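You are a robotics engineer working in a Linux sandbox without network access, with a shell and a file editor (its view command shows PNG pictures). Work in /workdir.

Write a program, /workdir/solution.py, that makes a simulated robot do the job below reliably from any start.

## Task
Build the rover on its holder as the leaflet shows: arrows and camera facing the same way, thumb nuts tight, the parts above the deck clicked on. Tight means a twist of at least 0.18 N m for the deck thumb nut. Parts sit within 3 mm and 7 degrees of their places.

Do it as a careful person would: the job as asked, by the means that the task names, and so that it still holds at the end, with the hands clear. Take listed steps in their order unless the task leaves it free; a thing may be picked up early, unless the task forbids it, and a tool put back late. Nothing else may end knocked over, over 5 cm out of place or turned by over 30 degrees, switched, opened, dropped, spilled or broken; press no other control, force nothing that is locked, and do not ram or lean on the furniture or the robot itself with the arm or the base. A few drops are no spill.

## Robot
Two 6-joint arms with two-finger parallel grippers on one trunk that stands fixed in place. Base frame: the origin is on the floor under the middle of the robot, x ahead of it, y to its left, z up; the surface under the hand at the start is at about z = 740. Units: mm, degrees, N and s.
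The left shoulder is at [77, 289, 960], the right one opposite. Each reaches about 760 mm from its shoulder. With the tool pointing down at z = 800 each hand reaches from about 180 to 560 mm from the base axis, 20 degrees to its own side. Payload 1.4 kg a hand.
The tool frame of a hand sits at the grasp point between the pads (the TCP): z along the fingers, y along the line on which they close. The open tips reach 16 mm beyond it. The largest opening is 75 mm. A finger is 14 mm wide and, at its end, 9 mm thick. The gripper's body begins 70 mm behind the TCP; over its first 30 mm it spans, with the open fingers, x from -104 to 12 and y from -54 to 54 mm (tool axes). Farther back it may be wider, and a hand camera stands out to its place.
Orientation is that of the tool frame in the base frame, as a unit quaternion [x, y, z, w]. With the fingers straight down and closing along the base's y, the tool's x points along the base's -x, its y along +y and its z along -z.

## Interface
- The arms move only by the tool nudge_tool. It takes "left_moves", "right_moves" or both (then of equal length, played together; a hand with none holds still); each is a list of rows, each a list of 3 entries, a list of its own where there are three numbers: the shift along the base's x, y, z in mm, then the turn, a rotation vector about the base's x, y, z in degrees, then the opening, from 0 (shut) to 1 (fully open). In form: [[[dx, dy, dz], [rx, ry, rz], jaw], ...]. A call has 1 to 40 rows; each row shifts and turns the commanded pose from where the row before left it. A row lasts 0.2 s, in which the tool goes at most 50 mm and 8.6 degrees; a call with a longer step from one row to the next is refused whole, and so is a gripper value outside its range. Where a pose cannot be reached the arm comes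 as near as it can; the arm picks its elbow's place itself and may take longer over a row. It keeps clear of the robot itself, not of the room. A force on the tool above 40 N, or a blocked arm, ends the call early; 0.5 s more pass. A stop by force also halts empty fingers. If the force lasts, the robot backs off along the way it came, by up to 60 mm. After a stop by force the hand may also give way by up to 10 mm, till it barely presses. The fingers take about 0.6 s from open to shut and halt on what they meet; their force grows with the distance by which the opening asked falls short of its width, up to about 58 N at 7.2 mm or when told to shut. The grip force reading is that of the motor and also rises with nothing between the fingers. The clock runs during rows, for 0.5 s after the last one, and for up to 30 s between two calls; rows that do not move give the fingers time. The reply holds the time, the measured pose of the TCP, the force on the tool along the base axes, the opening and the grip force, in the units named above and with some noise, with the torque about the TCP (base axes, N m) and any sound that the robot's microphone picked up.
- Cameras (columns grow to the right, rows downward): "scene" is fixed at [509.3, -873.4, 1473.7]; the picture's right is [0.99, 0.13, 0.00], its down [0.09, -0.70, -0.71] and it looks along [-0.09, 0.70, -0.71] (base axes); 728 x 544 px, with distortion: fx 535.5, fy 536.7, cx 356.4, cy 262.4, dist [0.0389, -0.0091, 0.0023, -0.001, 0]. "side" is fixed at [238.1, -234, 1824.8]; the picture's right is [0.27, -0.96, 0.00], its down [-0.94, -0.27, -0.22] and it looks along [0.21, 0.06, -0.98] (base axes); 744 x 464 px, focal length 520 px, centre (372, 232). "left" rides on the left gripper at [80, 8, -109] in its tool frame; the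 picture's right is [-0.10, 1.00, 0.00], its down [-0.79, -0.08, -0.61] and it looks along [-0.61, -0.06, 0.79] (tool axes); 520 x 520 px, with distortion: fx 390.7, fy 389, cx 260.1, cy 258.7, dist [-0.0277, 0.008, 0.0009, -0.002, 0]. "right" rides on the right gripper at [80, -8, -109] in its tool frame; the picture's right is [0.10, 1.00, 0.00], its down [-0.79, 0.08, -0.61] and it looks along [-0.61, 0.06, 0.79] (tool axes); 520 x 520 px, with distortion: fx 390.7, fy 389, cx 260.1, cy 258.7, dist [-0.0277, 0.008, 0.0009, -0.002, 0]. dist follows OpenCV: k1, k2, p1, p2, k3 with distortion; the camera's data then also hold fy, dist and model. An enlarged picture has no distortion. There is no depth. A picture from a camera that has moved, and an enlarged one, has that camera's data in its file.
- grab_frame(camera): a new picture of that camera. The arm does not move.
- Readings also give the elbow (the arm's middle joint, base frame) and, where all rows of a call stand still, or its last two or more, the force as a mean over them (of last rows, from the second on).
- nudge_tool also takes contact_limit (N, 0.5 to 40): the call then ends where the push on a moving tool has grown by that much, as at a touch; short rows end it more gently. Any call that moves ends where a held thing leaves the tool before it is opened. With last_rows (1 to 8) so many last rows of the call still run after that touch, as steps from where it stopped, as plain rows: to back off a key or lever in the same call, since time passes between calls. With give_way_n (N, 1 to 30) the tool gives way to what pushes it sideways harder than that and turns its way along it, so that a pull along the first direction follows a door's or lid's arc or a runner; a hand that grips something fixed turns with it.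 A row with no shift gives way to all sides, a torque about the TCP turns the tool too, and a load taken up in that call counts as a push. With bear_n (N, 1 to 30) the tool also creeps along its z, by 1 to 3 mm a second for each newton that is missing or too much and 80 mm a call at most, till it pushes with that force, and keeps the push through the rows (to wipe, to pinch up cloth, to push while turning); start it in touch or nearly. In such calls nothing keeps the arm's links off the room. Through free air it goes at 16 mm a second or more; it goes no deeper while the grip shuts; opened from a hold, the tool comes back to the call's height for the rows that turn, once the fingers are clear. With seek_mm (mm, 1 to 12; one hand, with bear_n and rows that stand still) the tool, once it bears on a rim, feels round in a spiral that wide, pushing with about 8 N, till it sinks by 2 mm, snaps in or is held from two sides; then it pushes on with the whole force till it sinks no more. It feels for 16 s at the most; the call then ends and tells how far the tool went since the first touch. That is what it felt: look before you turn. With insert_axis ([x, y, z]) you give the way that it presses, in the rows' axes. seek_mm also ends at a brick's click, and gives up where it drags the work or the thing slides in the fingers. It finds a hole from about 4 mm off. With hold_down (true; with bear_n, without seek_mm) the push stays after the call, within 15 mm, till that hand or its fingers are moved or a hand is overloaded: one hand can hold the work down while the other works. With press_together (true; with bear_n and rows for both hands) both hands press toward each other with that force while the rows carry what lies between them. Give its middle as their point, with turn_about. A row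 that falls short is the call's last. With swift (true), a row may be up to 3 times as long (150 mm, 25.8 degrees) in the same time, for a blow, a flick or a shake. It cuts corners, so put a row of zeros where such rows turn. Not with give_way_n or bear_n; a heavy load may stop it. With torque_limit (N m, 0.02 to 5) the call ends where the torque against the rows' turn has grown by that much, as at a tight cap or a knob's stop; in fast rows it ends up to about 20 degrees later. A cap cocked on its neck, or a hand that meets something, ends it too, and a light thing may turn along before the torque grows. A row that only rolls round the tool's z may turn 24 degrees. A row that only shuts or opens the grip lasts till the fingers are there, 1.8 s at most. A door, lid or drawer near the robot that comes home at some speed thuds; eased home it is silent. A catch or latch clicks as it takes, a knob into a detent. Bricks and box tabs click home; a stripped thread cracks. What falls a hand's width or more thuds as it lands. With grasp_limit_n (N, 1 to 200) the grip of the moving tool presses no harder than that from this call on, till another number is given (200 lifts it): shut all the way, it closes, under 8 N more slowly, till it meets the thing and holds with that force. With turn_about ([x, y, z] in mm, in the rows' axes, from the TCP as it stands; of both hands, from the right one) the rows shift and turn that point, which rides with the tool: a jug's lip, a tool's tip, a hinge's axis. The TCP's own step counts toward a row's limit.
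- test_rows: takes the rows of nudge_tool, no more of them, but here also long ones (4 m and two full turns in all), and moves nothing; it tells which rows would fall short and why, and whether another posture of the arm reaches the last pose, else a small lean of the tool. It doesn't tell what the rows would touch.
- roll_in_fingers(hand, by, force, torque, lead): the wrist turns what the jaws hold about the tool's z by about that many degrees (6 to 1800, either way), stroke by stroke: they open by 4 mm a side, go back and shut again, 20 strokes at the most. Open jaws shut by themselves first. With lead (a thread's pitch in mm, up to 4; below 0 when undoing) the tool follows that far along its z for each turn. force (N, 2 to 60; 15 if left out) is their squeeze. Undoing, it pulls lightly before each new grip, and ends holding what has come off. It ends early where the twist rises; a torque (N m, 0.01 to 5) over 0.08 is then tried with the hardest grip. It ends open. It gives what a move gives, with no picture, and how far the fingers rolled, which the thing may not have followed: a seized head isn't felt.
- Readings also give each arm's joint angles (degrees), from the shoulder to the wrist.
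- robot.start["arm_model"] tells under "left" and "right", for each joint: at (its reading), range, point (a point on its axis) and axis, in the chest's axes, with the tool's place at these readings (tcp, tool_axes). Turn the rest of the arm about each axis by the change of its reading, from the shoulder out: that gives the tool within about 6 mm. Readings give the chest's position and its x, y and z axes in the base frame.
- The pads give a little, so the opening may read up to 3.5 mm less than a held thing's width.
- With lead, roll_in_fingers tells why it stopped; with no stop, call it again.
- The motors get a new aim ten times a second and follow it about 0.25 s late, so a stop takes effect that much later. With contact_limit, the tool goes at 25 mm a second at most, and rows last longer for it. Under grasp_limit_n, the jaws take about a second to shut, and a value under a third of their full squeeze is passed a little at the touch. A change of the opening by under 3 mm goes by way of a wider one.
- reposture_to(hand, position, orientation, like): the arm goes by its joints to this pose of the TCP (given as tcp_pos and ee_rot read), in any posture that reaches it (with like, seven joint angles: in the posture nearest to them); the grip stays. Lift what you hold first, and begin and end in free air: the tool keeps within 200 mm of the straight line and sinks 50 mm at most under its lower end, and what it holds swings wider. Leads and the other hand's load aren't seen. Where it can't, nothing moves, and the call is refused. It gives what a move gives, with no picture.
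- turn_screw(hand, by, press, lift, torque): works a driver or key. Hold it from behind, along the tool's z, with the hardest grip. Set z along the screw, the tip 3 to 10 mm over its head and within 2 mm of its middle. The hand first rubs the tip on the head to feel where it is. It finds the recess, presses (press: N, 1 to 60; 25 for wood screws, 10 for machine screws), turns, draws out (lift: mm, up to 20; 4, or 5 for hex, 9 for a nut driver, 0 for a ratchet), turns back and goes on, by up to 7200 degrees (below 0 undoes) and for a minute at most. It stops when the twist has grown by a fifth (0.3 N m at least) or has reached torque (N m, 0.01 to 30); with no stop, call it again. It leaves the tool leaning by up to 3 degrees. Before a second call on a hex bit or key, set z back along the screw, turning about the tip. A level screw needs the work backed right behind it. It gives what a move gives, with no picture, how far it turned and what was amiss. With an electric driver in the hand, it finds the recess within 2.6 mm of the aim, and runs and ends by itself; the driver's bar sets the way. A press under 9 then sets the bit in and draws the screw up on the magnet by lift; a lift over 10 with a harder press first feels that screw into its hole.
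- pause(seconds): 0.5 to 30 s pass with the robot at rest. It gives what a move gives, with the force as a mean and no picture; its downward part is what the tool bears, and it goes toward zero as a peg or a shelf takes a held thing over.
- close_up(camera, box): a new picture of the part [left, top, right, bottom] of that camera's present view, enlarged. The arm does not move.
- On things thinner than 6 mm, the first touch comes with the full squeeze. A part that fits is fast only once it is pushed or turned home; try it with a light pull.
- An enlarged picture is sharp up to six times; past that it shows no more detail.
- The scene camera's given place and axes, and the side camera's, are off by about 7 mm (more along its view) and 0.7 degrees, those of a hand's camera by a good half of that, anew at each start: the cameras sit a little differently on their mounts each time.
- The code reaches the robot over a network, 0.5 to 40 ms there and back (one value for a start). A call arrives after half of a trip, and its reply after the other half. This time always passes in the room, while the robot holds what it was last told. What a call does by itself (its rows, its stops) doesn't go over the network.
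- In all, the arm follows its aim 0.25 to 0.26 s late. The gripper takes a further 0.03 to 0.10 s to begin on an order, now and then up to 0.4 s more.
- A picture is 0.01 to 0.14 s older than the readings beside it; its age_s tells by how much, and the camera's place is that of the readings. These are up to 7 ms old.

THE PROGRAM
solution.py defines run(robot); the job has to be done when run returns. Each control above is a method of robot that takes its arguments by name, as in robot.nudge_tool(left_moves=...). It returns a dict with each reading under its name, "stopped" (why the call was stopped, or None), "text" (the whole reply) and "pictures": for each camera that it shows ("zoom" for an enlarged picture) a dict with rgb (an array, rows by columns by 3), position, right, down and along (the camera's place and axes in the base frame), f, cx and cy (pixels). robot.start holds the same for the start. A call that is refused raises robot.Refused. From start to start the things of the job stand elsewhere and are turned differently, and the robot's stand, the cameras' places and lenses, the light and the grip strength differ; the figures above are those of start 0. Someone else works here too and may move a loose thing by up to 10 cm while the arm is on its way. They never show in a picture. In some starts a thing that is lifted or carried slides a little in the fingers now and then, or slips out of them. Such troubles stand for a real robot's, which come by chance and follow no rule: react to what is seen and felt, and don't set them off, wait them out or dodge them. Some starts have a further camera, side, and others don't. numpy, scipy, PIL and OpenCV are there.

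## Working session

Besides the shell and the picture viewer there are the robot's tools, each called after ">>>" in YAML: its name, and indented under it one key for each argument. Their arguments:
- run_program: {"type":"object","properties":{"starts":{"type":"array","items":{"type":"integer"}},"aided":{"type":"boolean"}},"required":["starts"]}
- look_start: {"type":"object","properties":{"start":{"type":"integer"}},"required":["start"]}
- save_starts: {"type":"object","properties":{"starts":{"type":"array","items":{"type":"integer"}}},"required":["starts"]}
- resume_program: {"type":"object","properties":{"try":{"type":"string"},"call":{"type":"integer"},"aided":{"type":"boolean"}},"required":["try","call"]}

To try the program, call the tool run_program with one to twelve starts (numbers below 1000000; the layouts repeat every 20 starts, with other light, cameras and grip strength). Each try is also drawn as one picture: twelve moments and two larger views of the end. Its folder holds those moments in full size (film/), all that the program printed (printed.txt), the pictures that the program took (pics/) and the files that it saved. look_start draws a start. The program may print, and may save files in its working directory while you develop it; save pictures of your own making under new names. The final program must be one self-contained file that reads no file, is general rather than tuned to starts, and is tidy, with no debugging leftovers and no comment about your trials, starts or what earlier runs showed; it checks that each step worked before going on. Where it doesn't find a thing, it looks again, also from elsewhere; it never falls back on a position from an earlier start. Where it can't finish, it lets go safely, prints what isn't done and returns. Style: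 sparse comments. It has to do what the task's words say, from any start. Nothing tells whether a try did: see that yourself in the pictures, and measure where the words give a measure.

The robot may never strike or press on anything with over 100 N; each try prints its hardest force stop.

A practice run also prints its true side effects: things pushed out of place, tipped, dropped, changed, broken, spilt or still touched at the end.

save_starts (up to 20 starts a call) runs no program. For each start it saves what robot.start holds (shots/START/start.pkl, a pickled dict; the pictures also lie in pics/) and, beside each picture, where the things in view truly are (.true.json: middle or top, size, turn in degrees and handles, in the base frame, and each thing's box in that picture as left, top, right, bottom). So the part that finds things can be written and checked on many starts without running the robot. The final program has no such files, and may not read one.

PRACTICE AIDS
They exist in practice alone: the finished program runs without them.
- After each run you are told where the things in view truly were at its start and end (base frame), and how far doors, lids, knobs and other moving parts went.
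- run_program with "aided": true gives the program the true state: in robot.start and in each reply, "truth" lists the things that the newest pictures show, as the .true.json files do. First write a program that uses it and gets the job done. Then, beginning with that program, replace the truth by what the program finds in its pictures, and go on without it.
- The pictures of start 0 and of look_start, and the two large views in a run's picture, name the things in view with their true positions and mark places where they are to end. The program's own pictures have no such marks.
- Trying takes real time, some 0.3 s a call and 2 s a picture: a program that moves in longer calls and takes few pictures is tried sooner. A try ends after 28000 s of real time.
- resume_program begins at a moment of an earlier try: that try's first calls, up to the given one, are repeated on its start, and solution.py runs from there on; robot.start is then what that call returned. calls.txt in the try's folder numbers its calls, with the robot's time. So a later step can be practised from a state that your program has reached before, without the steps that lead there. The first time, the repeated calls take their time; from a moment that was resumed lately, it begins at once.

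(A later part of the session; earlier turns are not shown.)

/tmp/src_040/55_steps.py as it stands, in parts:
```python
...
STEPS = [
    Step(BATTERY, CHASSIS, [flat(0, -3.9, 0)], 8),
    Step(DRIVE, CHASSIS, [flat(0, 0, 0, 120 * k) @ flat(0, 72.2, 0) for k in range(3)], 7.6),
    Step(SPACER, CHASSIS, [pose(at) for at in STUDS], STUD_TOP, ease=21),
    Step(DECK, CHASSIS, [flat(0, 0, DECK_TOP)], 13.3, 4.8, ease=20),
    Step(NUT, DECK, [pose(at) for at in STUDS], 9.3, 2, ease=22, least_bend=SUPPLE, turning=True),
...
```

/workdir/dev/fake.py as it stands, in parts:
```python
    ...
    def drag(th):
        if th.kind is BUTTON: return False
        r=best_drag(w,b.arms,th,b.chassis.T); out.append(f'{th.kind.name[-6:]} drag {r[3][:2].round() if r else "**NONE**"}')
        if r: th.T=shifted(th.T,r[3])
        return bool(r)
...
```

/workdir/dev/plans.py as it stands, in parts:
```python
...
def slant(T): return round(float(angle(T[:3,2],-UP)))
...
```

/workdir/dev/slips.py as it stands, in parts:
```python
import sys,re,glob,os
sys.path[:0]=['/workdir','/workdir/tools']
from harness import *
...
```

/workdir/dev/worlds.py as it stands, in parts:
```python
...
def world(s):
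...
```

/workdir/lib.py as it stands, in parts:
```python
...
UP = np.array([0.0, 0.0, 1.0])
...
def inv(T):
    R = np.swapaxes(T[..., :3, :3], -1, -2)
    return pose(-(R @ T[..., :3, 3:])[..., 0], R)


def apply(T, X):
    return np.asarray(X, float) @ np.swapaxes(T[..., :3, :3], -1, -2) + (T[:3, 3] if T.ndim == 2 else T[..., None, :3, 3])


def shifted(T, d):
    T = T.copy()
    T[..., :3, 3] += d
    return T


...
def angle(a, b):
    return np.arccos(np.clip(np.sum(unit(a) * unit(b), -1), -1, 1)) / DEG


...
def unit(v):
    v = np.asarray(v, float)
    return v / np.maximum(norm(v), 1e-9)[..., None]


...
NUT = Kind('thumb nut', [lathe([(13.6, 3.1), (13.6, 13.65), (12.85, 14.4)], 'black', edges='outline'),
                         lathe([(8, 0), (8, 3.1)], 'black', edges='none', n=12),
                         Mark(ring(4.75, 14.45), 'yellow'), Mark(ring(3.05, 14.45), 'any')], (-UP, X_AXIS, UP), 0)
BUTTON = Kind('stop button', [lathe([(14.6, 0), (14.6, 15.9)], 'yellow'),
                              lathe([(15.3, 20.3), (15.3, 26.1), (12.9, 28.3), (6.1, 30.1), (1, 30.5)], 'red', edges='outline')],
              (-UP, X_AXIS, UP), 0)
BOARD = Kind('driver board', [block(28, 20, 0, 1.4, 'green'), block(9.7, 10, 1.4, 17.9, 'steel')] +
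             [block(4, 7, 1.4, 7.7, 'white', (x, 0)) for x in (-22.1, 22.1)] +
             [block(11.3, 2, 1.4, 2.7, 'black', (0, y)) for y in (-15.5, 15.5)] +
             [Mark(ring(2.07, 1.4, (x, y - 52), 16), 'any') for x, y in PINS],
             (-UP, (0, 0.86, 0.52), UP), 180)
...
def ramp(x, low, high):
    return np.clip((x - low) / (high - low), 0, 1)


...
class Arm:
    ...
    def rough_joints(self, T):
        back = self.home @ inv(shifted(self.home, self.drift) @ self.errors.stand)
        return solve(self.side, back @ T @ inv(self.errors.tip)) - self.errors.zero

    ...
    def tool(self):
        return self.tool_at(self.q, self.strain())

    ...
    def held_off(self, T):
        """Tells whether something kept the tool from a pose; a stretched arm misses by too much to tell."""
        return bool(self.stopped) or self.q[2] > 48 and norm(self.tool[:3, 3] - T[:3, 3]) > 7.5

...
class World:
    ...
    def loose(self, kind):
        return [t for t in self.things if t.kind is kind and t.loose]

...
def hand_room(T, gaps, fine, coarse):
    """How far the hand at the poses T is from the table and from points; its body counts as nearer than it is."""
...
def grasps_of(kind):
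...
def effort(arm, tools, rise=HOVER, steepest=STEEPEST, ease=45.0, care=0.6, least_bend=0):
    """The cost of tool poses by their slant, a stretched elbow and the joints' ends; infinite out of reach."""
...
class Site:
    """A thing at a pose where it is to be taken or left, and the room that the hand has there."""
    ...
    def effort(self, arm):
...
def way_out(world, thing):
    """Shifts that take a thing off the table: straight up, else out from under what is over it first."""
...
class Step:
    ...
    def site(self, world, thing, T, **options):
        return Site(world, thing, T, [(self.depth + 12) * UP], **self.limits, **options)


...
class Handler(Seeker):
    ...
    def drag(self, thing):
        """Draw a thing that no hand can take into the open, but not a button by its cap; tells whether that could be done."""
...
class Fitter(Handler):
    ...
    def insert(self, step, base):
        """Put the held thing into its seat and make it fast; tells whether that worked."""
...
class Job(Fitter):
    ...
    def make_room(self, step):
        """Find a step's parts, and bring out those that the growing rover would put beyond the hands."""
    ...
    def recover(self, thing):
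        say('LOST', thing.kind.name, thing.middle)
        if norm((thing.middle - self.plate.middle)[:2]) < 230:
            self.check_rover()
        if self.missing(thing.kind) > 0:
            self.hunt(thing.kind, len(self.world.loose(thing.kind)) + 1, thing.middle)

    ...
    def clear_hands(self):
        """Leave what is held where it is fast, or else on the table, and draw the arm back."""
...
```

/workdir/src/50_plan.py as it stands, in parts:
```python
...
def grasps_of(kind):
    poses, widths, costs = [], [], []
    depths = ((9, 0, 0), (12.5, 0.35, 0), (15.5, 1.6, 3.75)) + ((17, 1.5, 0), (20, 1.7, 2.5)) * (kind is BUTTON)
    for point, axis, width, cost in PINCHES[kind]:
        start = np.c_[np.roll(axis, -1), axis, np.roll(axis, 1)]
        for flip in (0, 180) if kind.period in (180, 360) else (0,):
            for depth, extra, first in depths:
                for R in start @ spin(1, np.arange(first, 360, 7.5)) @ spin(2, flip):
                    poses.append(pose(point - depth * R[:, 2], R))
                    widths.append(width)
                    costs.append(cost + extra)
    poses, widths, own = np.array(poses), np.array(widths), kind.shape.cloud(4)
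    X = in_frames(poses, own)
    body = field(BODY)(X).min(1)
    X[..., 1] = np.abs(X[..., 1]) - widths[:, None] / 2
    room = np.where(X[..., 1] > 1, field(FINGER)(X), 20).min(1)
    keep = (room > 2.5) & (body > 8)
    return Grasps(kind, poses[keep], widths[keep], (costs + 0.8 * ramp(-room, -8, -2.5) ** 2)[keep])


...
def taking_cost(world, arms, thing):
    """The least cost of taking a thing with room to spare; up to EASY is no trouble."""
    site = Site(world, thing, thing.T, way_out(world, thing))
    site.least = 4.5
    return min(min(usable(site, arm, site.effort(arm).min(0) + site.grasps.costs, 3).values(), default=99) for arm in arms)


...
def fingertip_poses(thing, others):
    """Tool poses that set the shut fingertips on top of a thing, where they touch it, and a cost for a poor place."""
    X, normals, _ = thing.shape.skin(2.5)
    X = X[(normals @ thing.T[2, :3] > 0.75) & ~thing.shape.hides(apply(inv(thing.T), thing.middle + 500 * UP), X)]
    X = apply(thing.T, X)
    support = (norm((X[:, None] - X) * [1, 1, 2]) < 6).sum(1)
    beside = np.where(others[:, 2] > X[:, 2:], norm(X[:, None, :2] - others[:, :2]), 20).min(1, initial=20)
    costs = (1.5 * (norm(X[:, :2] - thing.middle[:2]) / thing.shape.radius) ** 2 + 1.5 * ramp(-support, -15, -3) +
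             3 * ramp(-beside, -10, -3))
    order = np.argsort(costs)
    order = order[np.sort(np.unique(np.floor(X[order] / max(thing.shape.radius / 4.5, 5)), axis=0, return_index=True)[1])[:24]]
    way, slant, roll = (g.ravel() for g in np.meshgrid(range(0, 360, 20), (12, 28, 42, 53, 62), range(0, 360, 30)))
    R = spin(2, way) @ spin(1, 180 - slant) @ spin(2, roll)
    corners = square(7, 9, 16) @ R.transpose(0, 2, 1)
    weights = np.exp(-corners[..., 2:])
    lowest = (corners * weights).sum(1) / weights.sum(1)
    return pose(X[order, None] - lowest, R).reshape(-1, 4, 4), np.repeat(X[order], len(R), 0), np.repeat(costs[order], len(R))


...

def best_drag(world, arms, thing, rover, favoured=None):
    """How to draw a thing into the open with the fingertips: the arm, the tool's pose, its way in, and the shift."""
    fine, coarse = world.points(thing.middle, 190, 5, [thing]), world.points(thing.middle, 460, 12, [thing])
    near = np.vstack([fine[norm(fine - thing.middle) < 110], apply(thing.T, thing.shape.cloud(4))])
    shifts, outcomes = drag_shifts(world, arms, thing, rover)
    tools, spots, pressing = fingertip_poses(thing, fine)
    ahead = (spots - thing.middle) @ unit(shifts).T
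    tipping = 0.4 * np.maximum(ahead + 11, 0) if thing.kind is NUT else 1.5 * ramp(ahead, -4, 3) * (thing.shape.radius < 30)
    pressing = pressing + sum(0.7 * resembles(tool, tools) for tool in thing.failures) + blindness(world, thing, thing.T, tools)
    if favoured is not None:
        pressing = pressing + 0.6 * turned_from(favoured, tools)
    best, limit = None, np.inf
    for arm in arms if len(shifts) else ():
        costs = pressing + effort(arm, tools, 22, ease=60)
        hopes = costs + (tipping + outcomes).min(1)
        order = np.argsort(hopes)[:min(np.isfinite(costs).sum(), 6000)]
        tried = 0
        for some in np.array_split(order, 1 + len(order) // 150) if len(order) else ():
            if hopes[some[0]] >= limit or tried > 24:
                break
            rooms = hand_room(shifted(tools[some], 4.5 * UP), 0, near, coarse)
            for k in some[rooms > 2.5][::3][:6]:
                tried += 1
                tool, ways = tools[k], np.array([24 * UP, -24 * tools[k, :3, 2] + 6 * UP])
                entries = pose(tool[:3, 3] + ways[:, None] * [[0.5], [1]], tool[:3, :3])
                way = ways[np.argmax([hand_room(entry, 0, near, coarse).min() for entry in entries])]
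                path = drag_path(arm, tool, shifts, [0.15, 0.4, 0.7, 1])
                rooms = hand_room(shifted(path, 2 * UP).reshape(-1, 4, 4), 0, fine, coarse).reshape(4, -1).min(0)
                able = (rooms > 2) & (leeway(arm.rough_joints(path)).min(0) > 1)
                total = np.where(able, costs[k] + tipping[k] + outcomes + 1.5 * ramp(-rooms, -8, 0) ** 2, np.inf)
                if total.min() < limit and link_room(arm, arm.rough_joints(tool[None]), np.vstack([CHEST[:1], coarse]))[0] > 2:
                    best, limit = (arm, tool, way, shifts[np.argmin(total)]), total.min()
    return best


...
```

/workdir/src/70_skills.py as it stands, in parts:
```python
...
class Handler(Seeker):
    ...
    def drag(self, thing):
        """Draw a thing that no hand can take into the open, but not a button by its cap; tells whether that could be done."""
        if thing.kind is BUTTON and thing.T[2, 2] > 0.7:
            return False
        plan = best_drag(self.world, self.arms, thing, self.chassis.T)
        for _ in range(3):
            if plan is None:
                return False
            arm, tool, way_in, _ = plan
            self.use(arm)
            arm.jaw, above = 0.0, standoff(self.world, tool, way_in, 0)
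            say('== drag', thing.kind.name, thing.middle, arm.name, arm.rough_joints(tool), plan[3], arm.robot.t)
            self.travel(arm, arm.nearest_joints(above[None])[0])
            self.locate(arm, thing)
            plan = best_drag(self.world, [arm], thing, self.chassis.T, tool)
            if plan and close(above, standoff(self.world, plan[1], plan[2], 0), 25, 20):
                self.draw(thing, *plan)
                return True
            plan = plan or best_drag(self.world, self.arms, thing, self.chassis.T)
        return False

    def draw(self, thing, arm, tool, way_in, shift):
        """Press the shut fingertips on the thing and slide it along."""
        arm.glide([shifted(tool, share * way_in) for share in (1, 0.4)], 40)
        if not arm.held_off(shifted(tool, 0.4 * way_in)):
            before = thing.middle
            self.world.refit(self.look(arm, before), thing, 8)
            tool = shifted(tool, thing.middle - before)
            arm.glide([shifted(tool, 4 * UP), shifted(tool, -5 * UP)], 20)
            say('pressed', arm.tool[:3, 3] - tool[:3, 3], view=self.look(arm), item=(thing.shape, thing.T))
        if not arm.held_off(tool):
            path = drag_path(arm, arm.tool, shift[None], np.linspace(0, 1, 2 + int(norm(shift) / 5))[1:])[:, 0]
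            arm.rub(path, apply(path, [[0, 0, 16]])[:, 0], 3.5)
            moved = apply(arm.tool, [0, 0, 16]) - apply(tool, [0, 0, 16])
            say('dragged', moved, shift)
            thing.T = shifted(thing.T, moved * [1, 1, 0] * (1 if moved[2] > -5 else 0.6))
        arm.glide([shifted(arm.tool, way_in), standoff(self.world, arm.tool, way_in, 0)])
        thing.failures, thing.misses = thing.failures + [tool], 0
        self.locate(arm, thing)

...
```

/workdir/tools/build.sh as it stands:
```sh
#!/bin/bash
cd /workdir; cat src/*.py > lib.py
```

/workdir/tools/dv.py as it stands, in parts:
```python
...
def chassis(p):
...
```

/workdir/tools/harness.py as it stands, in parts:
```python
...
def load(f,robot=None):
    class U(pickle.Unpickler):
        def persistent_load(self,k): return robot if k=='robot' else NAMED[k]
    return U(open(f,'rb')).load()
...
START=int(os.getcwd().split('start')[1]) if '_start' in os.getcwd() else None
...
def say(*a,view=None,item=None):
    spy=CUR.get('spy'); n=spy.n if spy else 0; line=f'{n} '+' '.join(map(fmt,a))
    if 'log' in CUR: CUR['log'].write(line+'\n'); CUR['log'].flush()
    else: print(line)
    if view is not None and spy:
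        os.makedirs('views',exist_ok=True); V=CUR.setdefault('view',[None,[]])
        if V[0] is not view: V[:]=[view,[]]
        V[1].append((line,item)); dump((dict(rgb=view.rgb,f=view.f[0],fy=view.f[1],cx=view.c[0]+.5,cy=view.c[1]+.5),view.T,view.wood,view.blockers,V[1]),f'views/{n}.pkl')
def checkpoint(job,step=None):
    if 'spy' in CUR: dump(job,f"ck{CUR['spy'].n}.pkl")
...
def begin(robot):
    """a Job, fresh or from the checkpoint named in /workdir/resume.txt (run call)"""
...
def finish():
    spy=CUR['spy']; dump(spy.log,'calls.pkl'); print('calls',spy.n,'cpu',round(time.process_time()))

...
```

```bash
cd /workdir && grep -n "stop button" runs/042_start203/say.txt | cut -c1-170 | head; grep -A14 "== stop button" runs/042_start203/say.txt | cut -c1-150 | head -24; ls runs/042_start203/ck* | tr '\n' ' ' | sed 's/runs.042_start203.//g'; ls -d runs/*start{3,23,43,103,143,163,183,203} 2>/dev/null
```

```text
9:59 noticed stop button [721.9 -558.4 740.0] [-0.0 0.0 1.0] 0.70 0.79
299:537 == stop button [722.0 -558.4 755.3] right seat None 10.57 59.55 60.00 1317.50 False
300:539 refit stop button [3.0 4.9 3.4 -0.5 -1.1 -2.6] 0.81 0.95 0.51
307:553 == stop button [727.2 -554.8 759.2] right seat None 11.61 58.61 60.00 1346.20 False
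308:556 refit stop button [30.9 -19.4 -2.6 0.0 -0.0 -0.9] 0.06 0.51 0.19
310:559 == stop button [727.2 -554.8 759.2] right seat None 12.31 58.61 60.00 1358.30 False
311:561 refit stop button [0.1 -0.0 -3.6 0.0 0.0 0.0] 0.00 0.00 0.00
328:lib.Unfinished: a stop button lies where no hand can take it
352:lib.Unfinished: a stop button lies where no hand can take it
376:lib.Unfinished: a stop button lies where no hand can take it
537 == stop button [722.0 -558.4 755.3] right seat None 10.57 59.55 60.00 1317.50 False
539 refit stop button [3.0 4.9 3.4 -0.5 -1.1 -2.6] 0.81 0.95 0.51
541 at grasp [7.3 0.6 4.1 0.4 -0.2 -0.0] 0.69 0.85 4.33
543 at grasp [2.6 0.4 2.7 0.0 3.4 -0.1] 0.70 0.94 2.67
545 at grasp [-6.4 0.3 3.2 0.2 -0.1 0.5] 0.61 0.92 3.60
547 at grasp [-4.4 1.4 -3.1 -0.2 0.5 -0.1] 0.69 0.91 3.19
549 at grasp [-2.9 0.2 1.1 0.2 -0.0 0.3] 0.61 0.92 3.62
551 closed -29.80
553 == stop button [727.2 -554.8 759.2] right seat None 11.61 58.61 60.00 1346.20 False
556 refit stop button [30.9 -19.4 -2.6 0.0 -0.0 -0.9] 0.06 0.51 0.19
558 at grasp [-2.1 1.9 6.7 -0.3 -1.6 0.1] 0.09 0.13 5.01
559 == stop button [727.2 -554.8 759.2] right seat None 12.31 58.61 60.00 1358.30 False
561 refit stop button [0.1 -0.0 -3.6 0.0 0.0 0.0] 0.00 0.00 0.00
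563 at grasp [5.2 1.0 5.5 0.0 -0.0 -0.4] 0.14 0.15 5.77
564 FAILED Traceback (most recent call last):
  File "/workdir/lib.py", line 2659, in attempt
    action()
    ~~~~~~^^
  File "/workdir/lib.py", line 2636, in build
    self.carry_out(step)
    ~~~~~~~~~~~~~~^^^^^^
  File "/workdir/lib.py", line 2626, in carry_out
    self.advance(step)
    ~~~~~~~~~~~~^^^^^^
ck106.pkl ck128.pkl ck143.pkl ck161.pkl ck180.pkl ck202.pkl ck224.pkl ck242.pkl ck270.pkl ck290.pkl ck360.pkl ck442.pkl ck459.pkl ck537.pkl ck553.pkl ck559.pkl ck564.pkl ck567.pkl ck569.pkl ck573.pkl ck575.pkl ck59.pkl ck78.pkl runs/014_start3
runs/015_start3
runs/017_start3
runs/034_start103
runs/037_start143
runs/038_start163
runs/039_start183
runs/042_start203
```

```bash
cd /workdir && cat > /tmp/d2.py <<'E'
from harness import *
sys.path.insert(0,'dev'); from worlds import world
for name,job in (('203',load('runs/042_start203/ck537.pkl')),('w3',world(3))):
    w=job.world; th=w.loose(BUTTON)[0]; arm=[a for a in job.arms if a.name=='right'][0]
    if name=='203': th.T=shifted(th.T,[3,4.9,0])
    g=grasps_of(BUTTON); site=Site(w,th,th.T,way_out(w,th))
    print(name,th.T[:3,3],'stand',arm.errors.values[:6].round(1),arm.errors.zero.round(1),arm.drift)
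    tools=site.tools; q=arm.rough_joints(tools); slant=angle(tools[...,:3,2],-UP)
    # overlap: how far the finger's face reaches beyond the axis within cap or base band
    P=np.array([[x,0,z] for x in np.linspace(-7,7,8) for z in np.linspace(6,16,6)])
    rows=[]
    e=site.effort(arm)
    for sort in range(tools.shape[1]):
        ok=np.nonzero((q[:,sort,2]>22)&(slant[:,sort]<75))[0]
        if not len(ok): continue
        k=ok[np.argmax(q[ok,sort,2])]; T=tools[k,sort]
        X=apply(inv(th.T),apply(T,P)); d=unit((th.T[:3,:3].T@T[:3,2])*[1,1,0]); band=((X[:,2]>20.3)&(X[:,2]<26.1))|(X[:,2]<15.9)
        if not band.any(): continue
        rows.append(((X[band]@d).max(),slant[k,sort],q[k,sort,2],q[k,sort,5],e[k,sort],g.costs[sort],hand_room(T[None],np.array([40.]),site.fine,site.coarse)[0],T[2,3]-740))
    rows=np.array(rows); print('overlap slant J3 J6 effort cost room z'); print(rows[np.argsort(-rows[:,0])][:14].round(1))
E
./py /tmp/d2.py; S=390 ./py tools/zs.py 203:539 203:543 203:547 203:549
```

```text
203 [ 724.93 -553.45  740.05] stand [-3.9 20.4  2.7  0.1 -0.7 -0.3] [-0.   0.4  0.6  1.5 -0.2  1.2] [0. 0. 0.]
overlap slant J3 J6 effort cost room z
[[  9.9  44.5  41.4 174.4   inf   1.2  -0.6  31.5]
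 [  9.9  44.5  40.  174.4   inf   0.   -7.6  17.5]
 [  9.8  52.   50.2 174.9   inf   0.  -15.4  16.6]
 [  9.6  59.5  54.4 175.5   inf   0.  -22.9  15.6]
 [  9.6  59.5  24.3  -4.3   inf   0.   -6.4  15.6]
 [  9.1  67.   54.4 176.2   inf   0.  -34.6  14.6]
 [  9.1  67.   44.2  -3.7   inf   0.  -16.9  14.6]
 [  8.6  52.   50.8 174.9   inf   0.4 -12.9  21.6]
 [  8.6  52.   51.8 174.9   inf   1.2  -8.4  30.6]
 [  8.6  74.5  52.7  -3.1   inf   0.4 -24.6  18.4]
 [  8.6  74.5  51.3 176.9   inf   0.4 -41.3  18.4]
 [  8.6  59.5  56.4 175.5   inf   1.2 -15.9  29.6]
 [  8.6  59.5  26.4  -4.3   inf   1.2   0.6  29.6]
 [  8.5  44.5  40.6 174.4   inf   0.4  -5.1  22.5]]
w3 [ 743.92 -558.95  740.  ] stand [14.  -8.4  3.1 -0.1 -0.4  1.3] [ 0.   0.2  0.9  1.5 -0.4  1.2] [0. 0. 0.]
overlap slant J3 J6 effort cost room z
[[   9.9   45.    47.7 -181.1    inf    0.    -8.1   17.4]
 [   9.9   45.    49.  -181.1    inf    1.2   -1.1   31.4]
 [   9.8   52.5   55.9 -181.1    inf    0.   -15.9   16.5]
 [   9.8   37.5   30.2 -181.1    inf    0.    -0.1   18.1]
 [   9.8   37.5   31.5 -181.1    inf    1.2    6.9   32.1]
 [   9.8   37.5   30.7 -181.1    inf    0.4    2.4   23.1]
 [   9.6   60.    38.2   -1.2    2.9    0.    -7.    15.5]
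 [   9.6   60.    59.4 -181.2    inf    0.   -23.3   15.5]
 [   9.1   67.5   59.   178.8    inf    0.   -35.2   14.4]
 [   9.1   67.5   51.1   -1.2    inf    0.   -17.6   14.4]
 [   8.6   52.5   56.5 -181.1    inf    0.4  -13.4   21.5]
 [   8.6   52.5   57.4 -181.1    inf    1.2   -8.9   30.5]
 [   8.6   75.    58.1   -1.2    inf    0.4  -25.2   18.3]
 [   8.6   60.    39.3   -1.2    2.8    1.2   -0.    29.5]]
```

View /workdir/v/a.png

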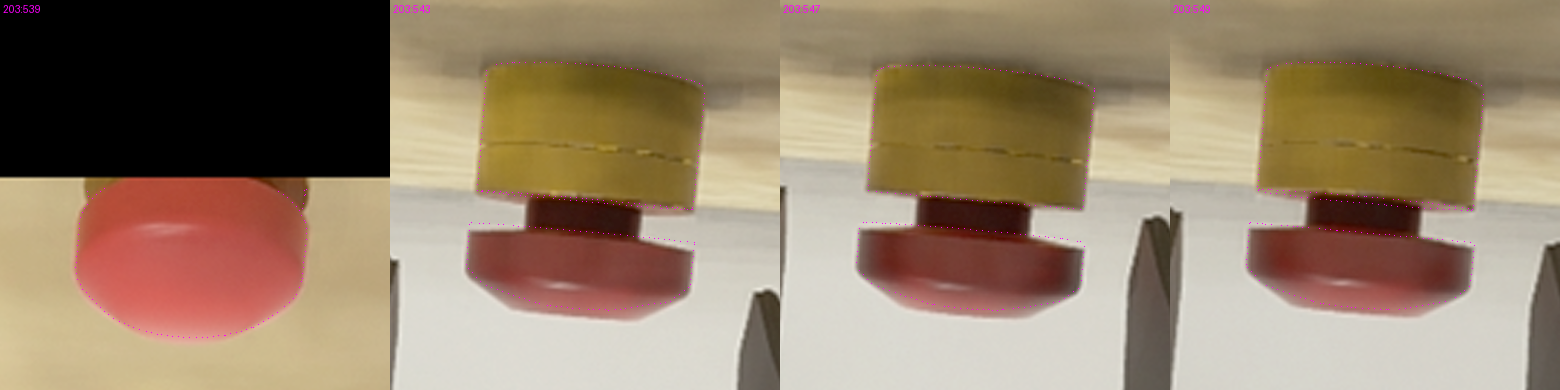

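```bash
cd /workdir && cp -r src /tmp/src_042 && cat > /tmp/e.py <<'E'
import sys; sys.path.insert(0,'/workdir/tools'); from ed import *
f='src/50_plan.py'
sub(f,"""    depths = ((9, 0, 0), (12.5, 0.35, 0), (15.5, 1.6, 3.75)) + ((17, 1.5, 0), (20, 1.7, 2.5)) * (kind is BUTTON)
""","")
sub(f,"for depth, extra, first in depths:","for depth, extra, first in ((9, 0, 0), (12.5, 0.35, 0), (15.5, 1.6, 3.75)):")
sub(f,"3 * ramp(-beside, -10, -3))","4.5 * ramp(-beside, -12, 0))")
sub(f,"def best_drag(world, arms, thing, rover, favoured=None):","def best_drag(world, arms, thing, rover, favoured=None, least=2.5):")
sub(f,"""    tipping = 0.4 * np.maximum(ahead + 11, 0) if thing.kind is NUT else 1.5 * ramp(ahead, -4, 3) * (thing.shape.radius < 30)
""","""    top_heavy = thing.kind in (NUT, BUTTON)
    tipping = 0.4 * np.maximum(ahead + 11, 0) if top_heavy else 1.5 * ramp(ahead, -4, 3) * (thing.shape.radius < 30)
""")
sub(f,"for k in some[rooms > 2.5][::3][:6]:","for k in some[rooms > least][::3][:6]:")
sub(f,"able = (rooms > 2) &","able = (rooms > least - 0.5) &")
sub(f,"""                    best, limit = (arm, tool, way, shifts[np.argmin(total)]), total.min()
    return best
""","""                    best, limit = (arm, tool, way, shifts[np.argmin(total)]), total.min()
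    return best if best or least < 1 else best_drag(world, arms, thing, rover, favoured, 0.5)
""")
f='src/70_skills.py'
sub(f,'''into the open, but not a button by its cap; tells whether that could be done."""
        if thing.kind is BUTTON and thing.T[2, 2] > 0.7:
            return False
''','''into the open; tells whether that could be done."""
''')
sub(f,"shifted(tool, -5 * UP)], 20)","shifted(tool, -2 * UP)], 20)")
sub(f,"        if not arm.held_off(tool):\n            path = drag_path","        if not arm.stopped and arm.tool[2, 3] < tool[2, 3] + 7.5:\n            path = drag_path")
sub('dev/fake.py',"        if th.kind is BUTTON: return False\n","")
E
python3 /tmp/e.py && cat > /tmp/d2.py <<'E'
from harness import *
sys.path.insert(0,'dev'); from worlds import world
for name,job,k in (('203',load('runs/042_start203/ck537.pkl'),BUTTON),('w3',world(3),BUTTON),('218',load('runs/042_start218/ck85.pkl'),BOARD),('218a',load('runs/042_start218/ck77.pkl'),BOARD)):
    w=job.world; th=w.loose(k)[0]; t0=time.time()
    if k is BUTTON:
        st=[s for s in STEPS if s.kind is k][0]
        print('taking',taking_cost(w,job.arms,th))
    r=best_drag(w,job.arms,th,job.chassis.T)
    if r: arm,tool,way,shift=r; print(name,arm.name,arm.rough_joints(tool).round(),(apply(tool,[0,0,16])-th.T[:3,3]).round(1),shift,angle(tool[:3,2],-UP),round(time.time()-t0))
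    else: print(name,None)
E
./py /tmp/d2.py; cat src/55_steps.py; ./py dev/fake.py 3 18 0 11 12 6 17 2>&1 | cut -c1-330
```

```text
taking 99
203 right [-22.  80.  44.  -7. 106.  67.] [11.8 -5.  39.4] [-77.27  20.71   0.  ] 61.999999999999986 2
taking 6.063628082784309
w3 right [-22.  81.  39.  -4.  90.  -2.] [10.4 -7.1 35.4] [-77.27  20.71   0.  ] 61.999999999999986 1
218 right [-15.  23. 160. -22.  39. -63.] [ -7.  -26.3   6.5] [ -0. -80.   0.] 52.99999999999999 3
218a right [-15.  31. 139.  17.  37. -66.] [-11.7 -17.3   9.6] [ -0. -80.   0.] 52.99999999999999 3
# ---------------------------------------------------------------- the leaflet's steps

class Step:
    """Where the parts of a kind sit on their base, how deep they go in, and how far they have sunk once they are surely in."""

    def __init__(self, kind, base, seats, depth, drop=3.5, **limits):
        self.kind, self.base, self.seats, self.depth, self.entered = kind, base, seats, depth, depth - drop
        self.hover, self.limits = depth + 22, {'steepest': 50, 'ease': 32, 'care': 1.4, **limits}
        self.gauged = kind not in (BATTERY, DRIVE, DECK)

    def site(self, world, thing, T, **options):
        return Site(world, thing, T, [(self.depth + 12) * UP], **self.limits, **options)


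STEPS = [
    Step(BATTERY, CHASSIS, [flat(0, -3.9, 0)], 8),
    Step(DRIVE, CHASSIS, [flat(0, 0, 0, 120 * k) @ flat(0, 72.2, 0) for k in range(3)], 7.6),
    Step(SPACER, CHASSIS, [pose(at) for at in STUDS], STUD_TOP, ease=21),
    Step(DECK, CHASSIS, [flat(0, 0, DECK_TOP)], 13.3, 4.8, ease=20),
    Step(NUT, DECK, [pose(at) for at in STUDS], 9.3, 2, ease=22, least_bend=SUPPLE, turning=True),
    Step(BUTTON, DECK, [flat(*BUTTON_PEG, 0)], 10, 5.5, ease=22, least_bend=SUPPLE, turning=True),
    Step(BOARD, DECK, [flat(0, 52, 4)], 7),
    Step(MAST, DECK, [flat(*MAST_PEG, 0)], 23),
    Step(CAMERA, MAST, [flat(0, 0, 86.2)], 9),
]


def choose(world, arms, step, things, seats, rover):
    """The next Move toward filling one of the seats, and the seat's number if it ends there."""
    starts = {thing: Site(world, thing, thing.T, way_out(world, thing)) for thing in things}
    ends = {(thing, k): step.site(world, thing, T) for thing in things for k, T in seats.items()}
    best, limit = (None, None), np.inf
    for (thing, k), end in ends.items():
        move = best_move(arms, starts[thing], end, limit)
        if move:
            best, limit = (move, k), move.cost
    for thing in sorted(things, key=lambda t: min(starts[t].effort(arm).min() for arm in arms)):
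        if limit < 2.2:
            break
        k = min(seats, key=lambda k: min(ends[thing, k].effort(arm).min() for arm in arms))
        move = staged_move(world, arms, thing, starts[thing], ends[thing, k], rover)
        if move and move.cost + 0.6 < limit:
            return move, None
    return best


def half_done(world, arms, step, things, seats):
    """A Move for a part that already lies on one of the seats, and that seat's number."""
    for thing, (k, seat) in itertools.product(things, seats.items()):
        offs = pose_twist(inv(seat) @ thing.T @ step.kind.twins)
        if np.any((norm(offs[:, :2]) < 6) & (offs[:, 2] > -6) & (offs[:, 2] < step.depth + 6) & (norm(offs[:, 3:]) < 15)):
            return best_move(arms, step.site(world, thing, thing.T), step.site(world, thing, seat)), k
    return None, None


3 19 23s | 4s |; button c8.9
18 20 20s mb nut>r1.1;  board drag [ 21. -77.];  board>r1.2; | 6s |; spacer c5.9
0 20 14s  board>r2.7; | 1s |;  drive c7.7; mb nut c4.6
11 22 17s  board drag [-21. -77.]; | 3s |
12 21 18s  board drag [ 21. -77.];  board>r3.4; | 7s |; camera c6.7
[array([393.41, -55.54, 747.22]), array([398.09, 152.43, 747.21]), array([ 350.61, -138.28,  747.2 ])] [ 465.95 -171.14  770.  ]
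6 18 18s mb nut>r1.0; mb nut>l1.9;  board>r3.6; | 6s |;  drive c6.5
17 20 18s mb nut drag [-77.  21.]; | 8s |; mb nut c6.4
```

```bash
cd /workdir && cat > solution.py <<'E'
import sys; sys.path[:0]=['/workdir','/workdir/tools']
from harness import *
def run(robot):
    job=begin(robot)
    try:
        if START%20==3:
            for i in range(3):
                th=job.world.loose(BUTTON)[0]; checkpoint(job); p=th.middle
                try: r=job.drag(th)
                except Lost as l: job.recover(l.thing); th=job.world.loose(BUTTON)[0]; r='lost'
                say('RESULT',r,th.middle-p,th.T[2,:3])
        else:
            for step in STEPS[1:]: job.make_room(step)
        job.clear_hands()
    except Exception: say('FAILED',traceback.format_exc())
    finish()
E
tools/build.sh
```

```text
(no output)
```

>>> run_program:
  starts: [223,243,263,283,303,238,258,278]

```text
start 223: the program ran to its end; ended at 191 s after 90 calls; force stops 0; side effects: none; picture: runs/043_start223/film.png
truly, at the start (base frame, mm): wheel drive middle [545.0, 186.0, 766.0], turned 142.0 degrees; wheel drive middle [478.0, 14.0, 762.0], turned -6.0 degrees; wheel drive middle [589.0, -274.0, 762.0], turned 166.0 degrees; battery pack middle [311.0, -84.0, 752.0], turned -180.0 degrees; deck spacer middle [275.0, -10.0, 760.0], turned 62.0 degrees; deck spacer middle [690.0, 64.0, 760.0], turned 51.0 degrees; deck spacer middle [356.0, 36.0, 760.0], turned 67.0 degrees; rover deck middle [386.0, -483.0, 754.0], turned -87.0 degrees; deck thumb nut middle [346.0, 127.0, 747.0], turned -115.0 degrees; deck thumb nut middle [277.0, 151.0, 747.0], turned 131.0 degrees; deck thumb nut middle [522.0, 266.0, 747.0], turned 4.0 degrees; driver board middle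 [567.0, -363.0, 749.0], turned -127.0 degrees; camera mast middle [541.0, -556.0, 787.0], turned 178.0 degrees; mast camera middle [486.0, -717.0, 763.0], turned 138.0 degrees; stop button middle [735.0, -569.0, 755.0], turned -7.0 degrees; rover chassis middle [400.0, -230.0, 793.0], turned -90.0 degrees
truly, at the end (base frame, mm): wheel drive middle [545.0, 186.0, 766.0], turned 142.0 degrees; wheel drive middle [478.0, 14.0, 762.0], turned -6.0 degrees; wheel drive middle [589.0, -274.0, 762.0], turned 166.0 degrees; battery pack middle [311.0, -84.0, 752.0], turned -180.0 degrees; deck spacer middle [275.0, -10.0, 760.0], turned 62.0 degrees; deck spacer middle [690.0, 64.0, 760.0], turned 51.0 degrees; deck spacer middle [356.0, 36.0, 760.0], turned 67.0 degrees; rover deck middle [386.0, -483.0, 754.0], turned -87.0 degrees; deck thumb nut middle [346.0, 127.0, 747.0], turned -115.0 degrees; deck thumb nut middle [277.0, 151.0, 747.0], turned 131.0 degrees; deck thumb nut middle [522.0, 266.0, 747.0], turned 4.0 degrees; driver board middle [567.0, -363.0, 749.0], turned -127.0 degrees; camera mast middle [541.0, -556.0, 787.0], turned 178.0 degrees; mast camera middle [486.0, -717.0, 763.0], turned 138.0 degrees; stop button middle [528.0, -451.0, 755.0], turned -9.0 degrees; rover chassis middle [400.0, -230.0, 793.0], turned -90.0 degrees
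calls 90 cpu 34

start 243: the program ran to its end; ended at 185 s after 91 calls; force stops 0; side effects: none; picture: runs/043_start243/film.png
truly, at the start (base frame, mm): wheel drive middle [545.0, 186.0, 766.0], turned 142.0 degrees; wheel drive middle [478.0, 14.0, 762.0], turned -6.0 degrees; wheel drive middle [589.0, -274.0, 762.0], turned 166.0 degrees; battery pack middle [311.0, -84.0, 752.0], turned -180.0 degrees; deck spacer middle [275.0, -9.0, 760.0], turned 62.0 degrees; deck spacer middle [690.0, 65.0, 760.0], turned 51.0 degrees; deck spacer middle [356.0, 36.0, 760.0], turned 67.0 degrees; rover deck middle [386.0, -483.0, 754.0], turned -87.0 degrees; deck thumb nut middle [346.0, 127.0, 747.0], turned -115.0 degrees; deck thumb nut middle [277.0, 151.0, 747.0], turned 131.0 degrees; deck thumb nut middle [522.0, 267.0, 747.0], turned 4.0 degrees; driver board middle [567.0, -363.0, 749.0], turned -127.0 degrees; camera mast middle [541.0, -555.0, 787.0], turned 178.0 degrees; mast camera middle [486.0, -716.0, 763.0], turned 138.0 degrees; stop button middle [735.0, -569.0, 755.0], turned -7.0 degrees; servo driver box middle [394.0, 690.0, 748.0], turned -15.0 degrees
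truly, at the end (base frame, mm): wheel drive middle [545.0, 186.0, 766.0], turned 142.0 degrees; wheel drive middle [478.0, 14.0, 762.0], turned -6.0 degrees; wheel drive middle [589.0, -274.0, 762.0], turned 166.0 degrees; battery pack middle [311.0, -84.0, 752.0], turned -180.0 degrees; deck spacer middle [275.0, -9.0, 760.0], turned 62.0 degrees; deck spacer middle [690.0, 65.0, 760.0], turned 51.0 degrees; deck spacer middle [356.0, 36.0, 760.0], turned 67.0 degrees; rover deck middle [386.0, -483.0, 754.0], turned -87.0 degrees; deck thumb nut middle [346.0, 127.0, 747.0], turned -115.0 degrees; deck thumb nut middle [277.0, 151.0, 747.0], turned 131.0 degrees; deck thumb nut middle [522.0, 267.0, 747.0], turned 4.0 degrees; driver board middle [567.0, -363.0, 749.0], turned -127.0 degrees; camera mast middle [541.0, -555.0, 787.0], turned 178.0 degrees; mast camera middle [486.0, -716.0, 763.0], turned 138.0 degrees; stop button middle [583.0, -511.0, 755.0], turned -5.0 degrees; rover chassis middle [400.0, -230.0, 793.0], turned -90.0 degrees
calls 91 cpu 34

start 263: the program ran to its end; ended at 191 s after 89 calls; force stops 0; side effects: none; picture: runs/043_start263/film.png
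truly, at the start (base frame, mm): wheel drive middle [545.0, 186.0, 766.0], turned 142.0 degrees; wheel drive middle [478.0, 14.0, 762.0], turned -6.0 degrees; wheel drive middle [589.0, -274.0, 762.0], turned 166.0 degrees; battery pack middle [311.0, -84.0, 752.0], turned -180.0 degrees; deck spacer middle [275.0, -10.0, 760.0], turned 62.0 degrees; deck spacer middle [690.0, 64.0, 760.0], turned 51.0 degrees; deck spacer middle [356.0, 36.0, 760.0], turned 67.0 degrees; rover deck middle [386.0, -483.0, 754.0], turned -87.0 degrees; deck thumb nut middle [346.0, 127.0, 747.0], turned -115.0 degrees; deck thumb nut middle [277.0, 151.0, 747.0], turned 131.0 degrees; deck thumb nut middle [522.0, 266.0, 747.0], turned 4.0 degrees; driver board middle [567.0, -363.0, 749.0], turned -127.0 degrees; camera mast middle [541.0, -556.0, 787.0], turned 178.0 degrees; mast camera middle [486.0, -717.0, 763.0], turned 138.0 degrees; stop button middle [735.0, -569.0, 755.0], turned -7.0 degrees; rover chassis middle [400.0, -230.0, 793.0], turned -90.0 degrees
truly, at the end (base frame, mm): wheel drive middle [545.0, 186.0, 766.0], turned 142.0 degrees; wheel drive middle [478.0, 14.0, 762.0], turned -6.0 degrees; wheel drive middle [589.0, -274.0, 762.0], turned 166.0 degrees; battery pack middle [311.0, -84.0, 752.0], turned -180.0 degrees; deck spacer middle [275.0, -10.0, 760.0], turned 62.0 degrees; deck spacer middle [690.0, 64.0, 760.0], turned 51.0 degrees; deck spacer middle [356.0, 36.0, 760.0], turned 67.0 degrees; rover deck middle [386.0, -483.0, 754.0], turned -87.0 degrees; deck thumb nut middle [346.0, 127.0, 747.0], turned -115.0 degrees; deck thumb nut middle [277.0, 151.0, 747.0], turned 131.0 degrees; deck thumb nut middle [522.0, 266.0, 747.0], turned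 4.0 degrees; driver board middle [567.0, -363.0, 749.0], turned -127.0 degrees; camera mast middle [541.0, -556.0, 787.0], turned 178.0 degrees; mast camera middle [486.0, -717.0, 763.0], turned 138.0 degrees; stop button middle [587.0, -510.0, 755.0], turned -7.0 degrees; rover chassis middle [400.0, -230.0, 793.0], turned -90.0 degrees
calls 89 cpu 33

start 283: the program ran to its end; ended at 183 s after 83 calls; force stops 0; side effects: none; picture: runs/043_start283/film.png
truly, at the start (base frame, mm): wheel drive middle [545.0, 186.0, 766.0], turned 142.0 degrees; wheel drive middle [478.0, 14.0, 762.0], turned -6.0 degrees; wheel drive middle [589.0, -274.0, 762.0], turned 166.0 degrees; battery pack middle [311.0, -84.0, 752.0], turned -180.0 degrees; deck spacer middle [275.0, -10.0, 760.0], turned 62.0 degrees; deck spacer middle [690.0, 64.0, 760.0], turned 51.0 degrees; deck spacer middle [356.0, 36.0, 760.0], turned 67.0 degrees; rover deck middle [386.0, -483.0, 754.0], turned -87.0 degrees; deck thumb nut middle [346.0, 127.0, 747.0], turned -115.0 degrees; deck thumb nut middle [277.0, 151.0, 747.0], turned 131.0 degrees; deck thumb nut middle [522.0, 266.0, 747.0], turned 4.0 degrees; driver board middle [567.0, -363.0, 749.0], turned -127.0 degrees; camera mast middle [541.0, -556.0, 787.0], turned 178.0 degrees; mast camera middle [486.0, -717.0, 763.0], turned 138.0 degrees; stop button middle [735.0, -569.0, 755.0], turned -7.0 degrees; servo driver box middle [394.0, 690.0, 748.0], turned -15.0 degrees
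truly, at the end (base frame, mm): wheel drive middle [545.0, 186.0, 766.0], turned 142.0 degrees; wheel drive middle [478.0, 14.0, 762.0], turned -6.0 degrees; wheel drive middle [589.0, -274.0, 762.0], turned 166.0 degrees; battery pack middle [311.0, -84.0, 752.0], turned -180.0 degrees; deck spacer middle [275.0, -10.0, 760.0], turned 62.0 degrees; deck spacer middle [690.0, 64.0, 760.0], turned 51.0 degrees; deck spacer middle [356.0, 36.0, 760.0], turned 67.0 degrees; rover deck middle [386.0, -483.0, 754.0], turned -87.0 degrees; deck thumb nut middle [346.0, 127.0, 747.0], turned -115.0 degrees; deck thumb nut middle [277.0, 151.0, 747.0], turned 131.0 degrees; deck thumb nut middle [522.0, 266.0, 747.0], turned 4.0 degrees; driver board middle [567.0, -363.0, 749.0], turned -127.0 degrees; camera mast middle [541.0, -556.0, 787.0], turned 178.0 degrees; mast camera middle [486.0, -717.0, 763.0], turned 138.0 degrees; stop button middle [735.0, -569.0, 755.0], turned -7.0 degrees; rover chassis middle [400.0, -230.0, 793.0], turned -90.0 degrees
calls 83 cpu 37

start 303: the program ran to its end; ended at 198 s after 92 calls; force stops 0; side effects: none; picture: runs/043_start303/film.png
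truly, at the start (base frame, mm): wheel drive middle [545.0, 186.0, 766.0], turned 142.0 degrees; wheel drive middle [478.0, 14.0, 762.0], turned -6.0 degrees; wheel drive middle [589.0, -274.0, 762.0], turned 166.0 degrees; battery pack middle [311.0, -84.0, 752.0], turned -180.0 degrees; deck spacer middle [275.0, -10.0, 760.0], turned 62.0 degrees; deck spacer middle [690.0, 64.0, 760.0], turned 51.0 degrees; deck spacer middle [356.0, 36.0, 760.0], turned 67.0 degrees; rover deck middle [386.0, -483.0, 754.0], turned -87.0 degrees; deck thumb nut middle [346.0, 127.0, 747.0], turned -115.0 degrees; deck thumb nut middle [277.0, 151.0, 747.0], turned 131.0 degrees; deck thumb nut middle [522.0, 266.0, 747.0], turned 4.0 degrees; driver board middle [567.0, -363.0, 749.0], turned -127.0 degrees; camera mast middle [541.0, -556.0, 787.0], turned 178.0 degrees; mast camera middle [486.0, -717.0, 763.0], turned 138.0 degrees; stop button middle [735.0, -569.0, 755.0], turned -7.0 degrees; servo driver box middle [394.0, 690.0, 748.0], turned -15.0 degrees
truly, at the end (base frame, mm): wheel drive middle [545.0, 186.0, 766.0], turned 142.0 degrees; wheel drive middle [478.0, 14.0, 762.0], turned -6.0 degrees; wheel drive middle [589.0, -274.0, 762.0], turned 166.0 degrees; battery pack middle [311.0, -84.0, 752.0], turned -180.0 degrees; deck spacer middle [275.0, -10.0, 760.0], turned 62.0 degrees; deck spacer middle [690.0, 64.0, 760.0], turned 51.0 degrees; deck spacer middle [356.0, 36.0, 760.0], turned 67.0 degrees; rover deck middle [386.0, -483.0, 754.0], turned -87.0 degrees; deck thumb nut middle [346.0, 127.0, 747.0], turned -115.0 degrees; deck thumb nut middle [277.0, 151.0, 747.0], turned 131.0 degrees; deck thumb nut middle [522.0, 266.0, 747.0], turned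 4.0 degrees; driver board middle [567.0, -363.0, 749.0], turned -127.0 degrees; camera mast middle [541.0, -556.0, 787.0], turned 178.0 degrees; mast camera middle [486.0, -717.0, 763.0], turned 138.0 degrees; stop button middle [530.0, -459.0, 755.0], turned -7.0 degrees; rover chassis middle [400.0, -230.0, 793.0], turned -90.0 degrees
calls 92 cpu 38

start 238: the program ran to its end; ended at 220 s after 100 calls; force stops 0; side effects: none; picture: runs/043_start238/film.png
truly, at the start (base frame, mm): wheel drive middle [533.0, 293.0, 762.0], turned 21.0 degrees; wheel drive middle [562.0, 49.0, 772.0], turned 177.0 degrees; wheel drive middle [570.0, -261.0, 762.0], turned 89.0 degrees; battery pack middle [371.0, 29.0, 752.0], turned 65.0 degrees; deck spacer middle [465.0, 45.0, 760.0], turned -40.0 degrees; deck spacer middle [454.0, 92.0, 760.0], turned -28.0 degrees; deck spacer middle [723.0, 108.0, 760.0], turned 67.0 degrees; rover deck middle [365.0, -514.0, 754.0], turned 91.0 degrees; deck thumb nut middle [370.0, 198.0, 747.0], turned 118.0 degrees; deck thumb nut middle [308.0, 150.0, 747.0], turned 64.0 degrees; deck thumb nut middle [357.0, -61.0, 747.0], turned 135.0 degrees; driver board middle [310.0, -220.0, 749.0], turned -77.0 degrees; camera mast middle [555.0, -178.0, 787.0], turned -19.0 degrees; mast camera middle [620.0, -356.0, 763.0], turned -32.0 degrees; stop button middle [593.0, -528.0, 755.0], turned 161.0 degrees; rover chassis middle [400.0, -180.0, 793.0], turned -90.0 degrees
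truly, at the end (base frame, mm): wheel drive middle [533.0, 293.0, 762.0], turned 21.0 degrees; wheel drive middle [562.0, 49.0, 772.0], turned 177.0 degrees; wheel drive middle [570.0, -261.0, 762.0], turned 89.0 degrees; battery pack middle [371.0, 29.0, 752.0], turned 65.0 degrees; deck spacer middle [465.0, 45.0, 760.0], turned -40.0 degrees; deck spacer middle [454.0, 92.0, 760.0], turned -28.0 degrees; deck spacer middle [723.0, 108.0, 760.0], turned 67.0 degrees; rover deck middle [365.0, -514.0, 754.0], turned 91.0 degrees; deck thumb nut middle [370.0, 198.0, 747.0], turned 118.0 degrees; deck thumb nut middle [308.0, 150.0, 747.0], turned 64.0 degrees; deck thumb nut middle [443.0, -359.0, 747.0], turned 43.0 degrees; driver board middle [309.0, -296.0, 749.0], turned -72.0 degrees; camera mast middle [555.0, -178.0, 787.0], turned -19.0 degrees; mast camera middle [620.0, -356.0, 763.0], turned -32.0 degrees; stop button middle [593.0, -528.0, 755.0], turned 161.0 degrees; rover chassis middle [400.0, -179.0, 793.0], turned -90.0 degrees
calls 100 cpu 49

start 258: the program ran to its end; ended at 214 s after 103 calls; force stops 0; side effects: none; picture: runs/043_start258/film.png
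truly, at the start (base frame, mm): wheel drive middle [533.0, 293.0, 762.0], turned 21.0 degrees; wheel drive middle [562.0, 49.0, 772.0], turned 177.0 degrees; wheel drive middle [570.0, -261.0, 762.0], turned 89.0 degrees; battery pack middle [371.0, 29.0, 752.0], turned 65.0 degrees; deck spacer middle [465.0, 45.0, 760.0], turned -40.0 degrees; deck spacer middle [454.0, 92.0, 760.0], turned -28.0 degrees; deck spacer middle [723.0, 108.0, 760.0], turned 67.0 degrees; rover deck middle [365.0, -514.0, 754.0], turned 91.0 degrees; deck thumb nut middle [370.0, 198.0, 747.0], turned 118.0 degrees; deck thumb nut middle [308.0, 150.0, 747.0], turned 64.0 degrees; deck thumb nut middle [357.0, -61.0, 747.0], turned 135.0 degrees; driver board middle [310.0, -220.0, 749.0], turned -77.0 degrees; camera mast middle [555.0, -178.0, 787.0], turned -19.0 degrees; mast camera middle [620.0, -356.0, 763.0], turned -32.0 degrees; stop button middle [593.0, -528.0, 755.0], turned 161.0 degrees; wheel rest middle [574.0, 56.0, 750.0], turned -93.0 degrees
truly, at the end (base frame, mm): wheel drive middle [533.0, 293.0, 762.0], turned 21.0 degrees; wheel drive middle [562.0, 49.0, 772.0], turned 177.0 degrees; wheel drive middle [570.0, -261.0, 762.0], turned 89.0 degrees; battery pack middle [371.0, 29.0, 752.0], turned 65.0 degrees; deck spacer middle [465.0, 45.0, 760.0], turned -40.0 degrees; deck spacer middle [454.0, 92.0, 760.0], turned -28.0 degrees; deck spacer middle [723.0, 108.0, 760.0], turned 67.0 degrees; rover deck middle [365.0, -514.0, 754.0], turned 91.0 degrees; deck thumb nut middle [370.0, 198.0, 747.0], turned 118.0 degrees; deck thumb nut middle [308.0, 150.0, 747.0], turned 64.0 degrees; deck thumb nut middle [442.0, -358.0, 747.0], turned 47.0 degrees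; driver board middle [542.0, -408.0, 749.0], turned -120.0 degrees; camera mast middle [555.0, -178.0, 787.0], turned -19.0 degrees; mast camera middle [620.0, -356.0, 763.0], turned -32.0 degrees; stop button middle [593.0, -528.0, 755.0], turned 161.0 degrees; rover chassis middle [400.0, -180.0, 793.0], turned -90.0 degrees
calls 103 cpu 38

start 278: the program ran to its end; ended at 197 s after 90 calls; force stops 0; side effects: none; picture: runs/043_start278/film.png
truly, at the start (base frame, mm): wheel drive middle [533.0, 293.0, 762.0], turned 21.0 degrees; wheel drive middle [562.0, 49.0, 772.0], turned 177.0 degrees; wheel drive middle [570.0, -261.0, 762.0], turned 89.0 degrees; battery pack middle [371.0, 29.0, 752.0], turned 65.0 degrees; deck spacer middle [465.0, 45.0, 760.0], turned -40.0 degrees; deck spacer middle [454.0, 92.0, 760.0], turned -28.0 degrees; deck spacer middle [723.0, 108.0, 760.0], turned 67.0 degrees; rover deck middle [365.0, -514.0, 754.0], turned 91.0 degrees; deck thumb nut middle [370.0, 198.0, 747.0], turned 118.0 degrees; deck thumb nut middle [308.0, 150.0, 747.0], turned 64.0 degrees; deck thumb nut middle [357.0, -61.0, 747.0], turned 135.0 degrees; driver board middle [310.0, -220.0, 749.0], turned -77.0 degrees; camera mast middle [555.0, -178.0, 787.0], turned -19.0 degrees; mast camera middle [620.0, -356.0, 763.0], turned -32.0 degrees; stop button middle [593.0, -528.0, 755.0], turned 161.0 degrees; rover chassis middle [400.0, -180.0, 793.0], turned -90.0 degrees
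truly, at the end (base frame, mm): wheel drive middle [533.0, 293.0, 762.0], turned 21.0 degrees; wheel drive middle [562.0, 49.0, 772.0], turned 177.0 degrees; wheel drive middle [570.0, -261.0, 762.0], turned 89.0 degrees; battery pack middle [371.0, 29.0, 752.0], turned 65.0 degrees; deck spacer middle [465.0, 45.0, 760.0], turned -40.0 degrees; deck spacer middle [454.0, 92.0, 760.0], turned -28.0 degrees; deck spacer middle [723.0, 108.0, 760.0], turned 67.0 degrees; rover deck middle [365.0, -514.0, 754.0], turned 91.0 degrees; deck thumb nut middle [370.0, 198.0, 747.0], turned 118.0 degrees; deck thumb nut middle [308.0, 150.0, 747.0], turned 64.0 degrees; deck thumb nut middle [515.0, -337.0, 747.0], turned -42.0 degrees; driver board middle [308.0, -303.0, 749.0], turned -76.0 degrees; camera mast middle [555.0, -178.0, 787.0], turned -19.0 degrees; mast camera middle [620.0, -356.0, 763.0], turned -32.0 degrees; stop button middle [593.0, -528.0, 755.0], turned 161.0 degrees; rover chassis middle [400.0, -180.0, 793.0], turned -90.0 degrees
calls 90 cpu 39
```

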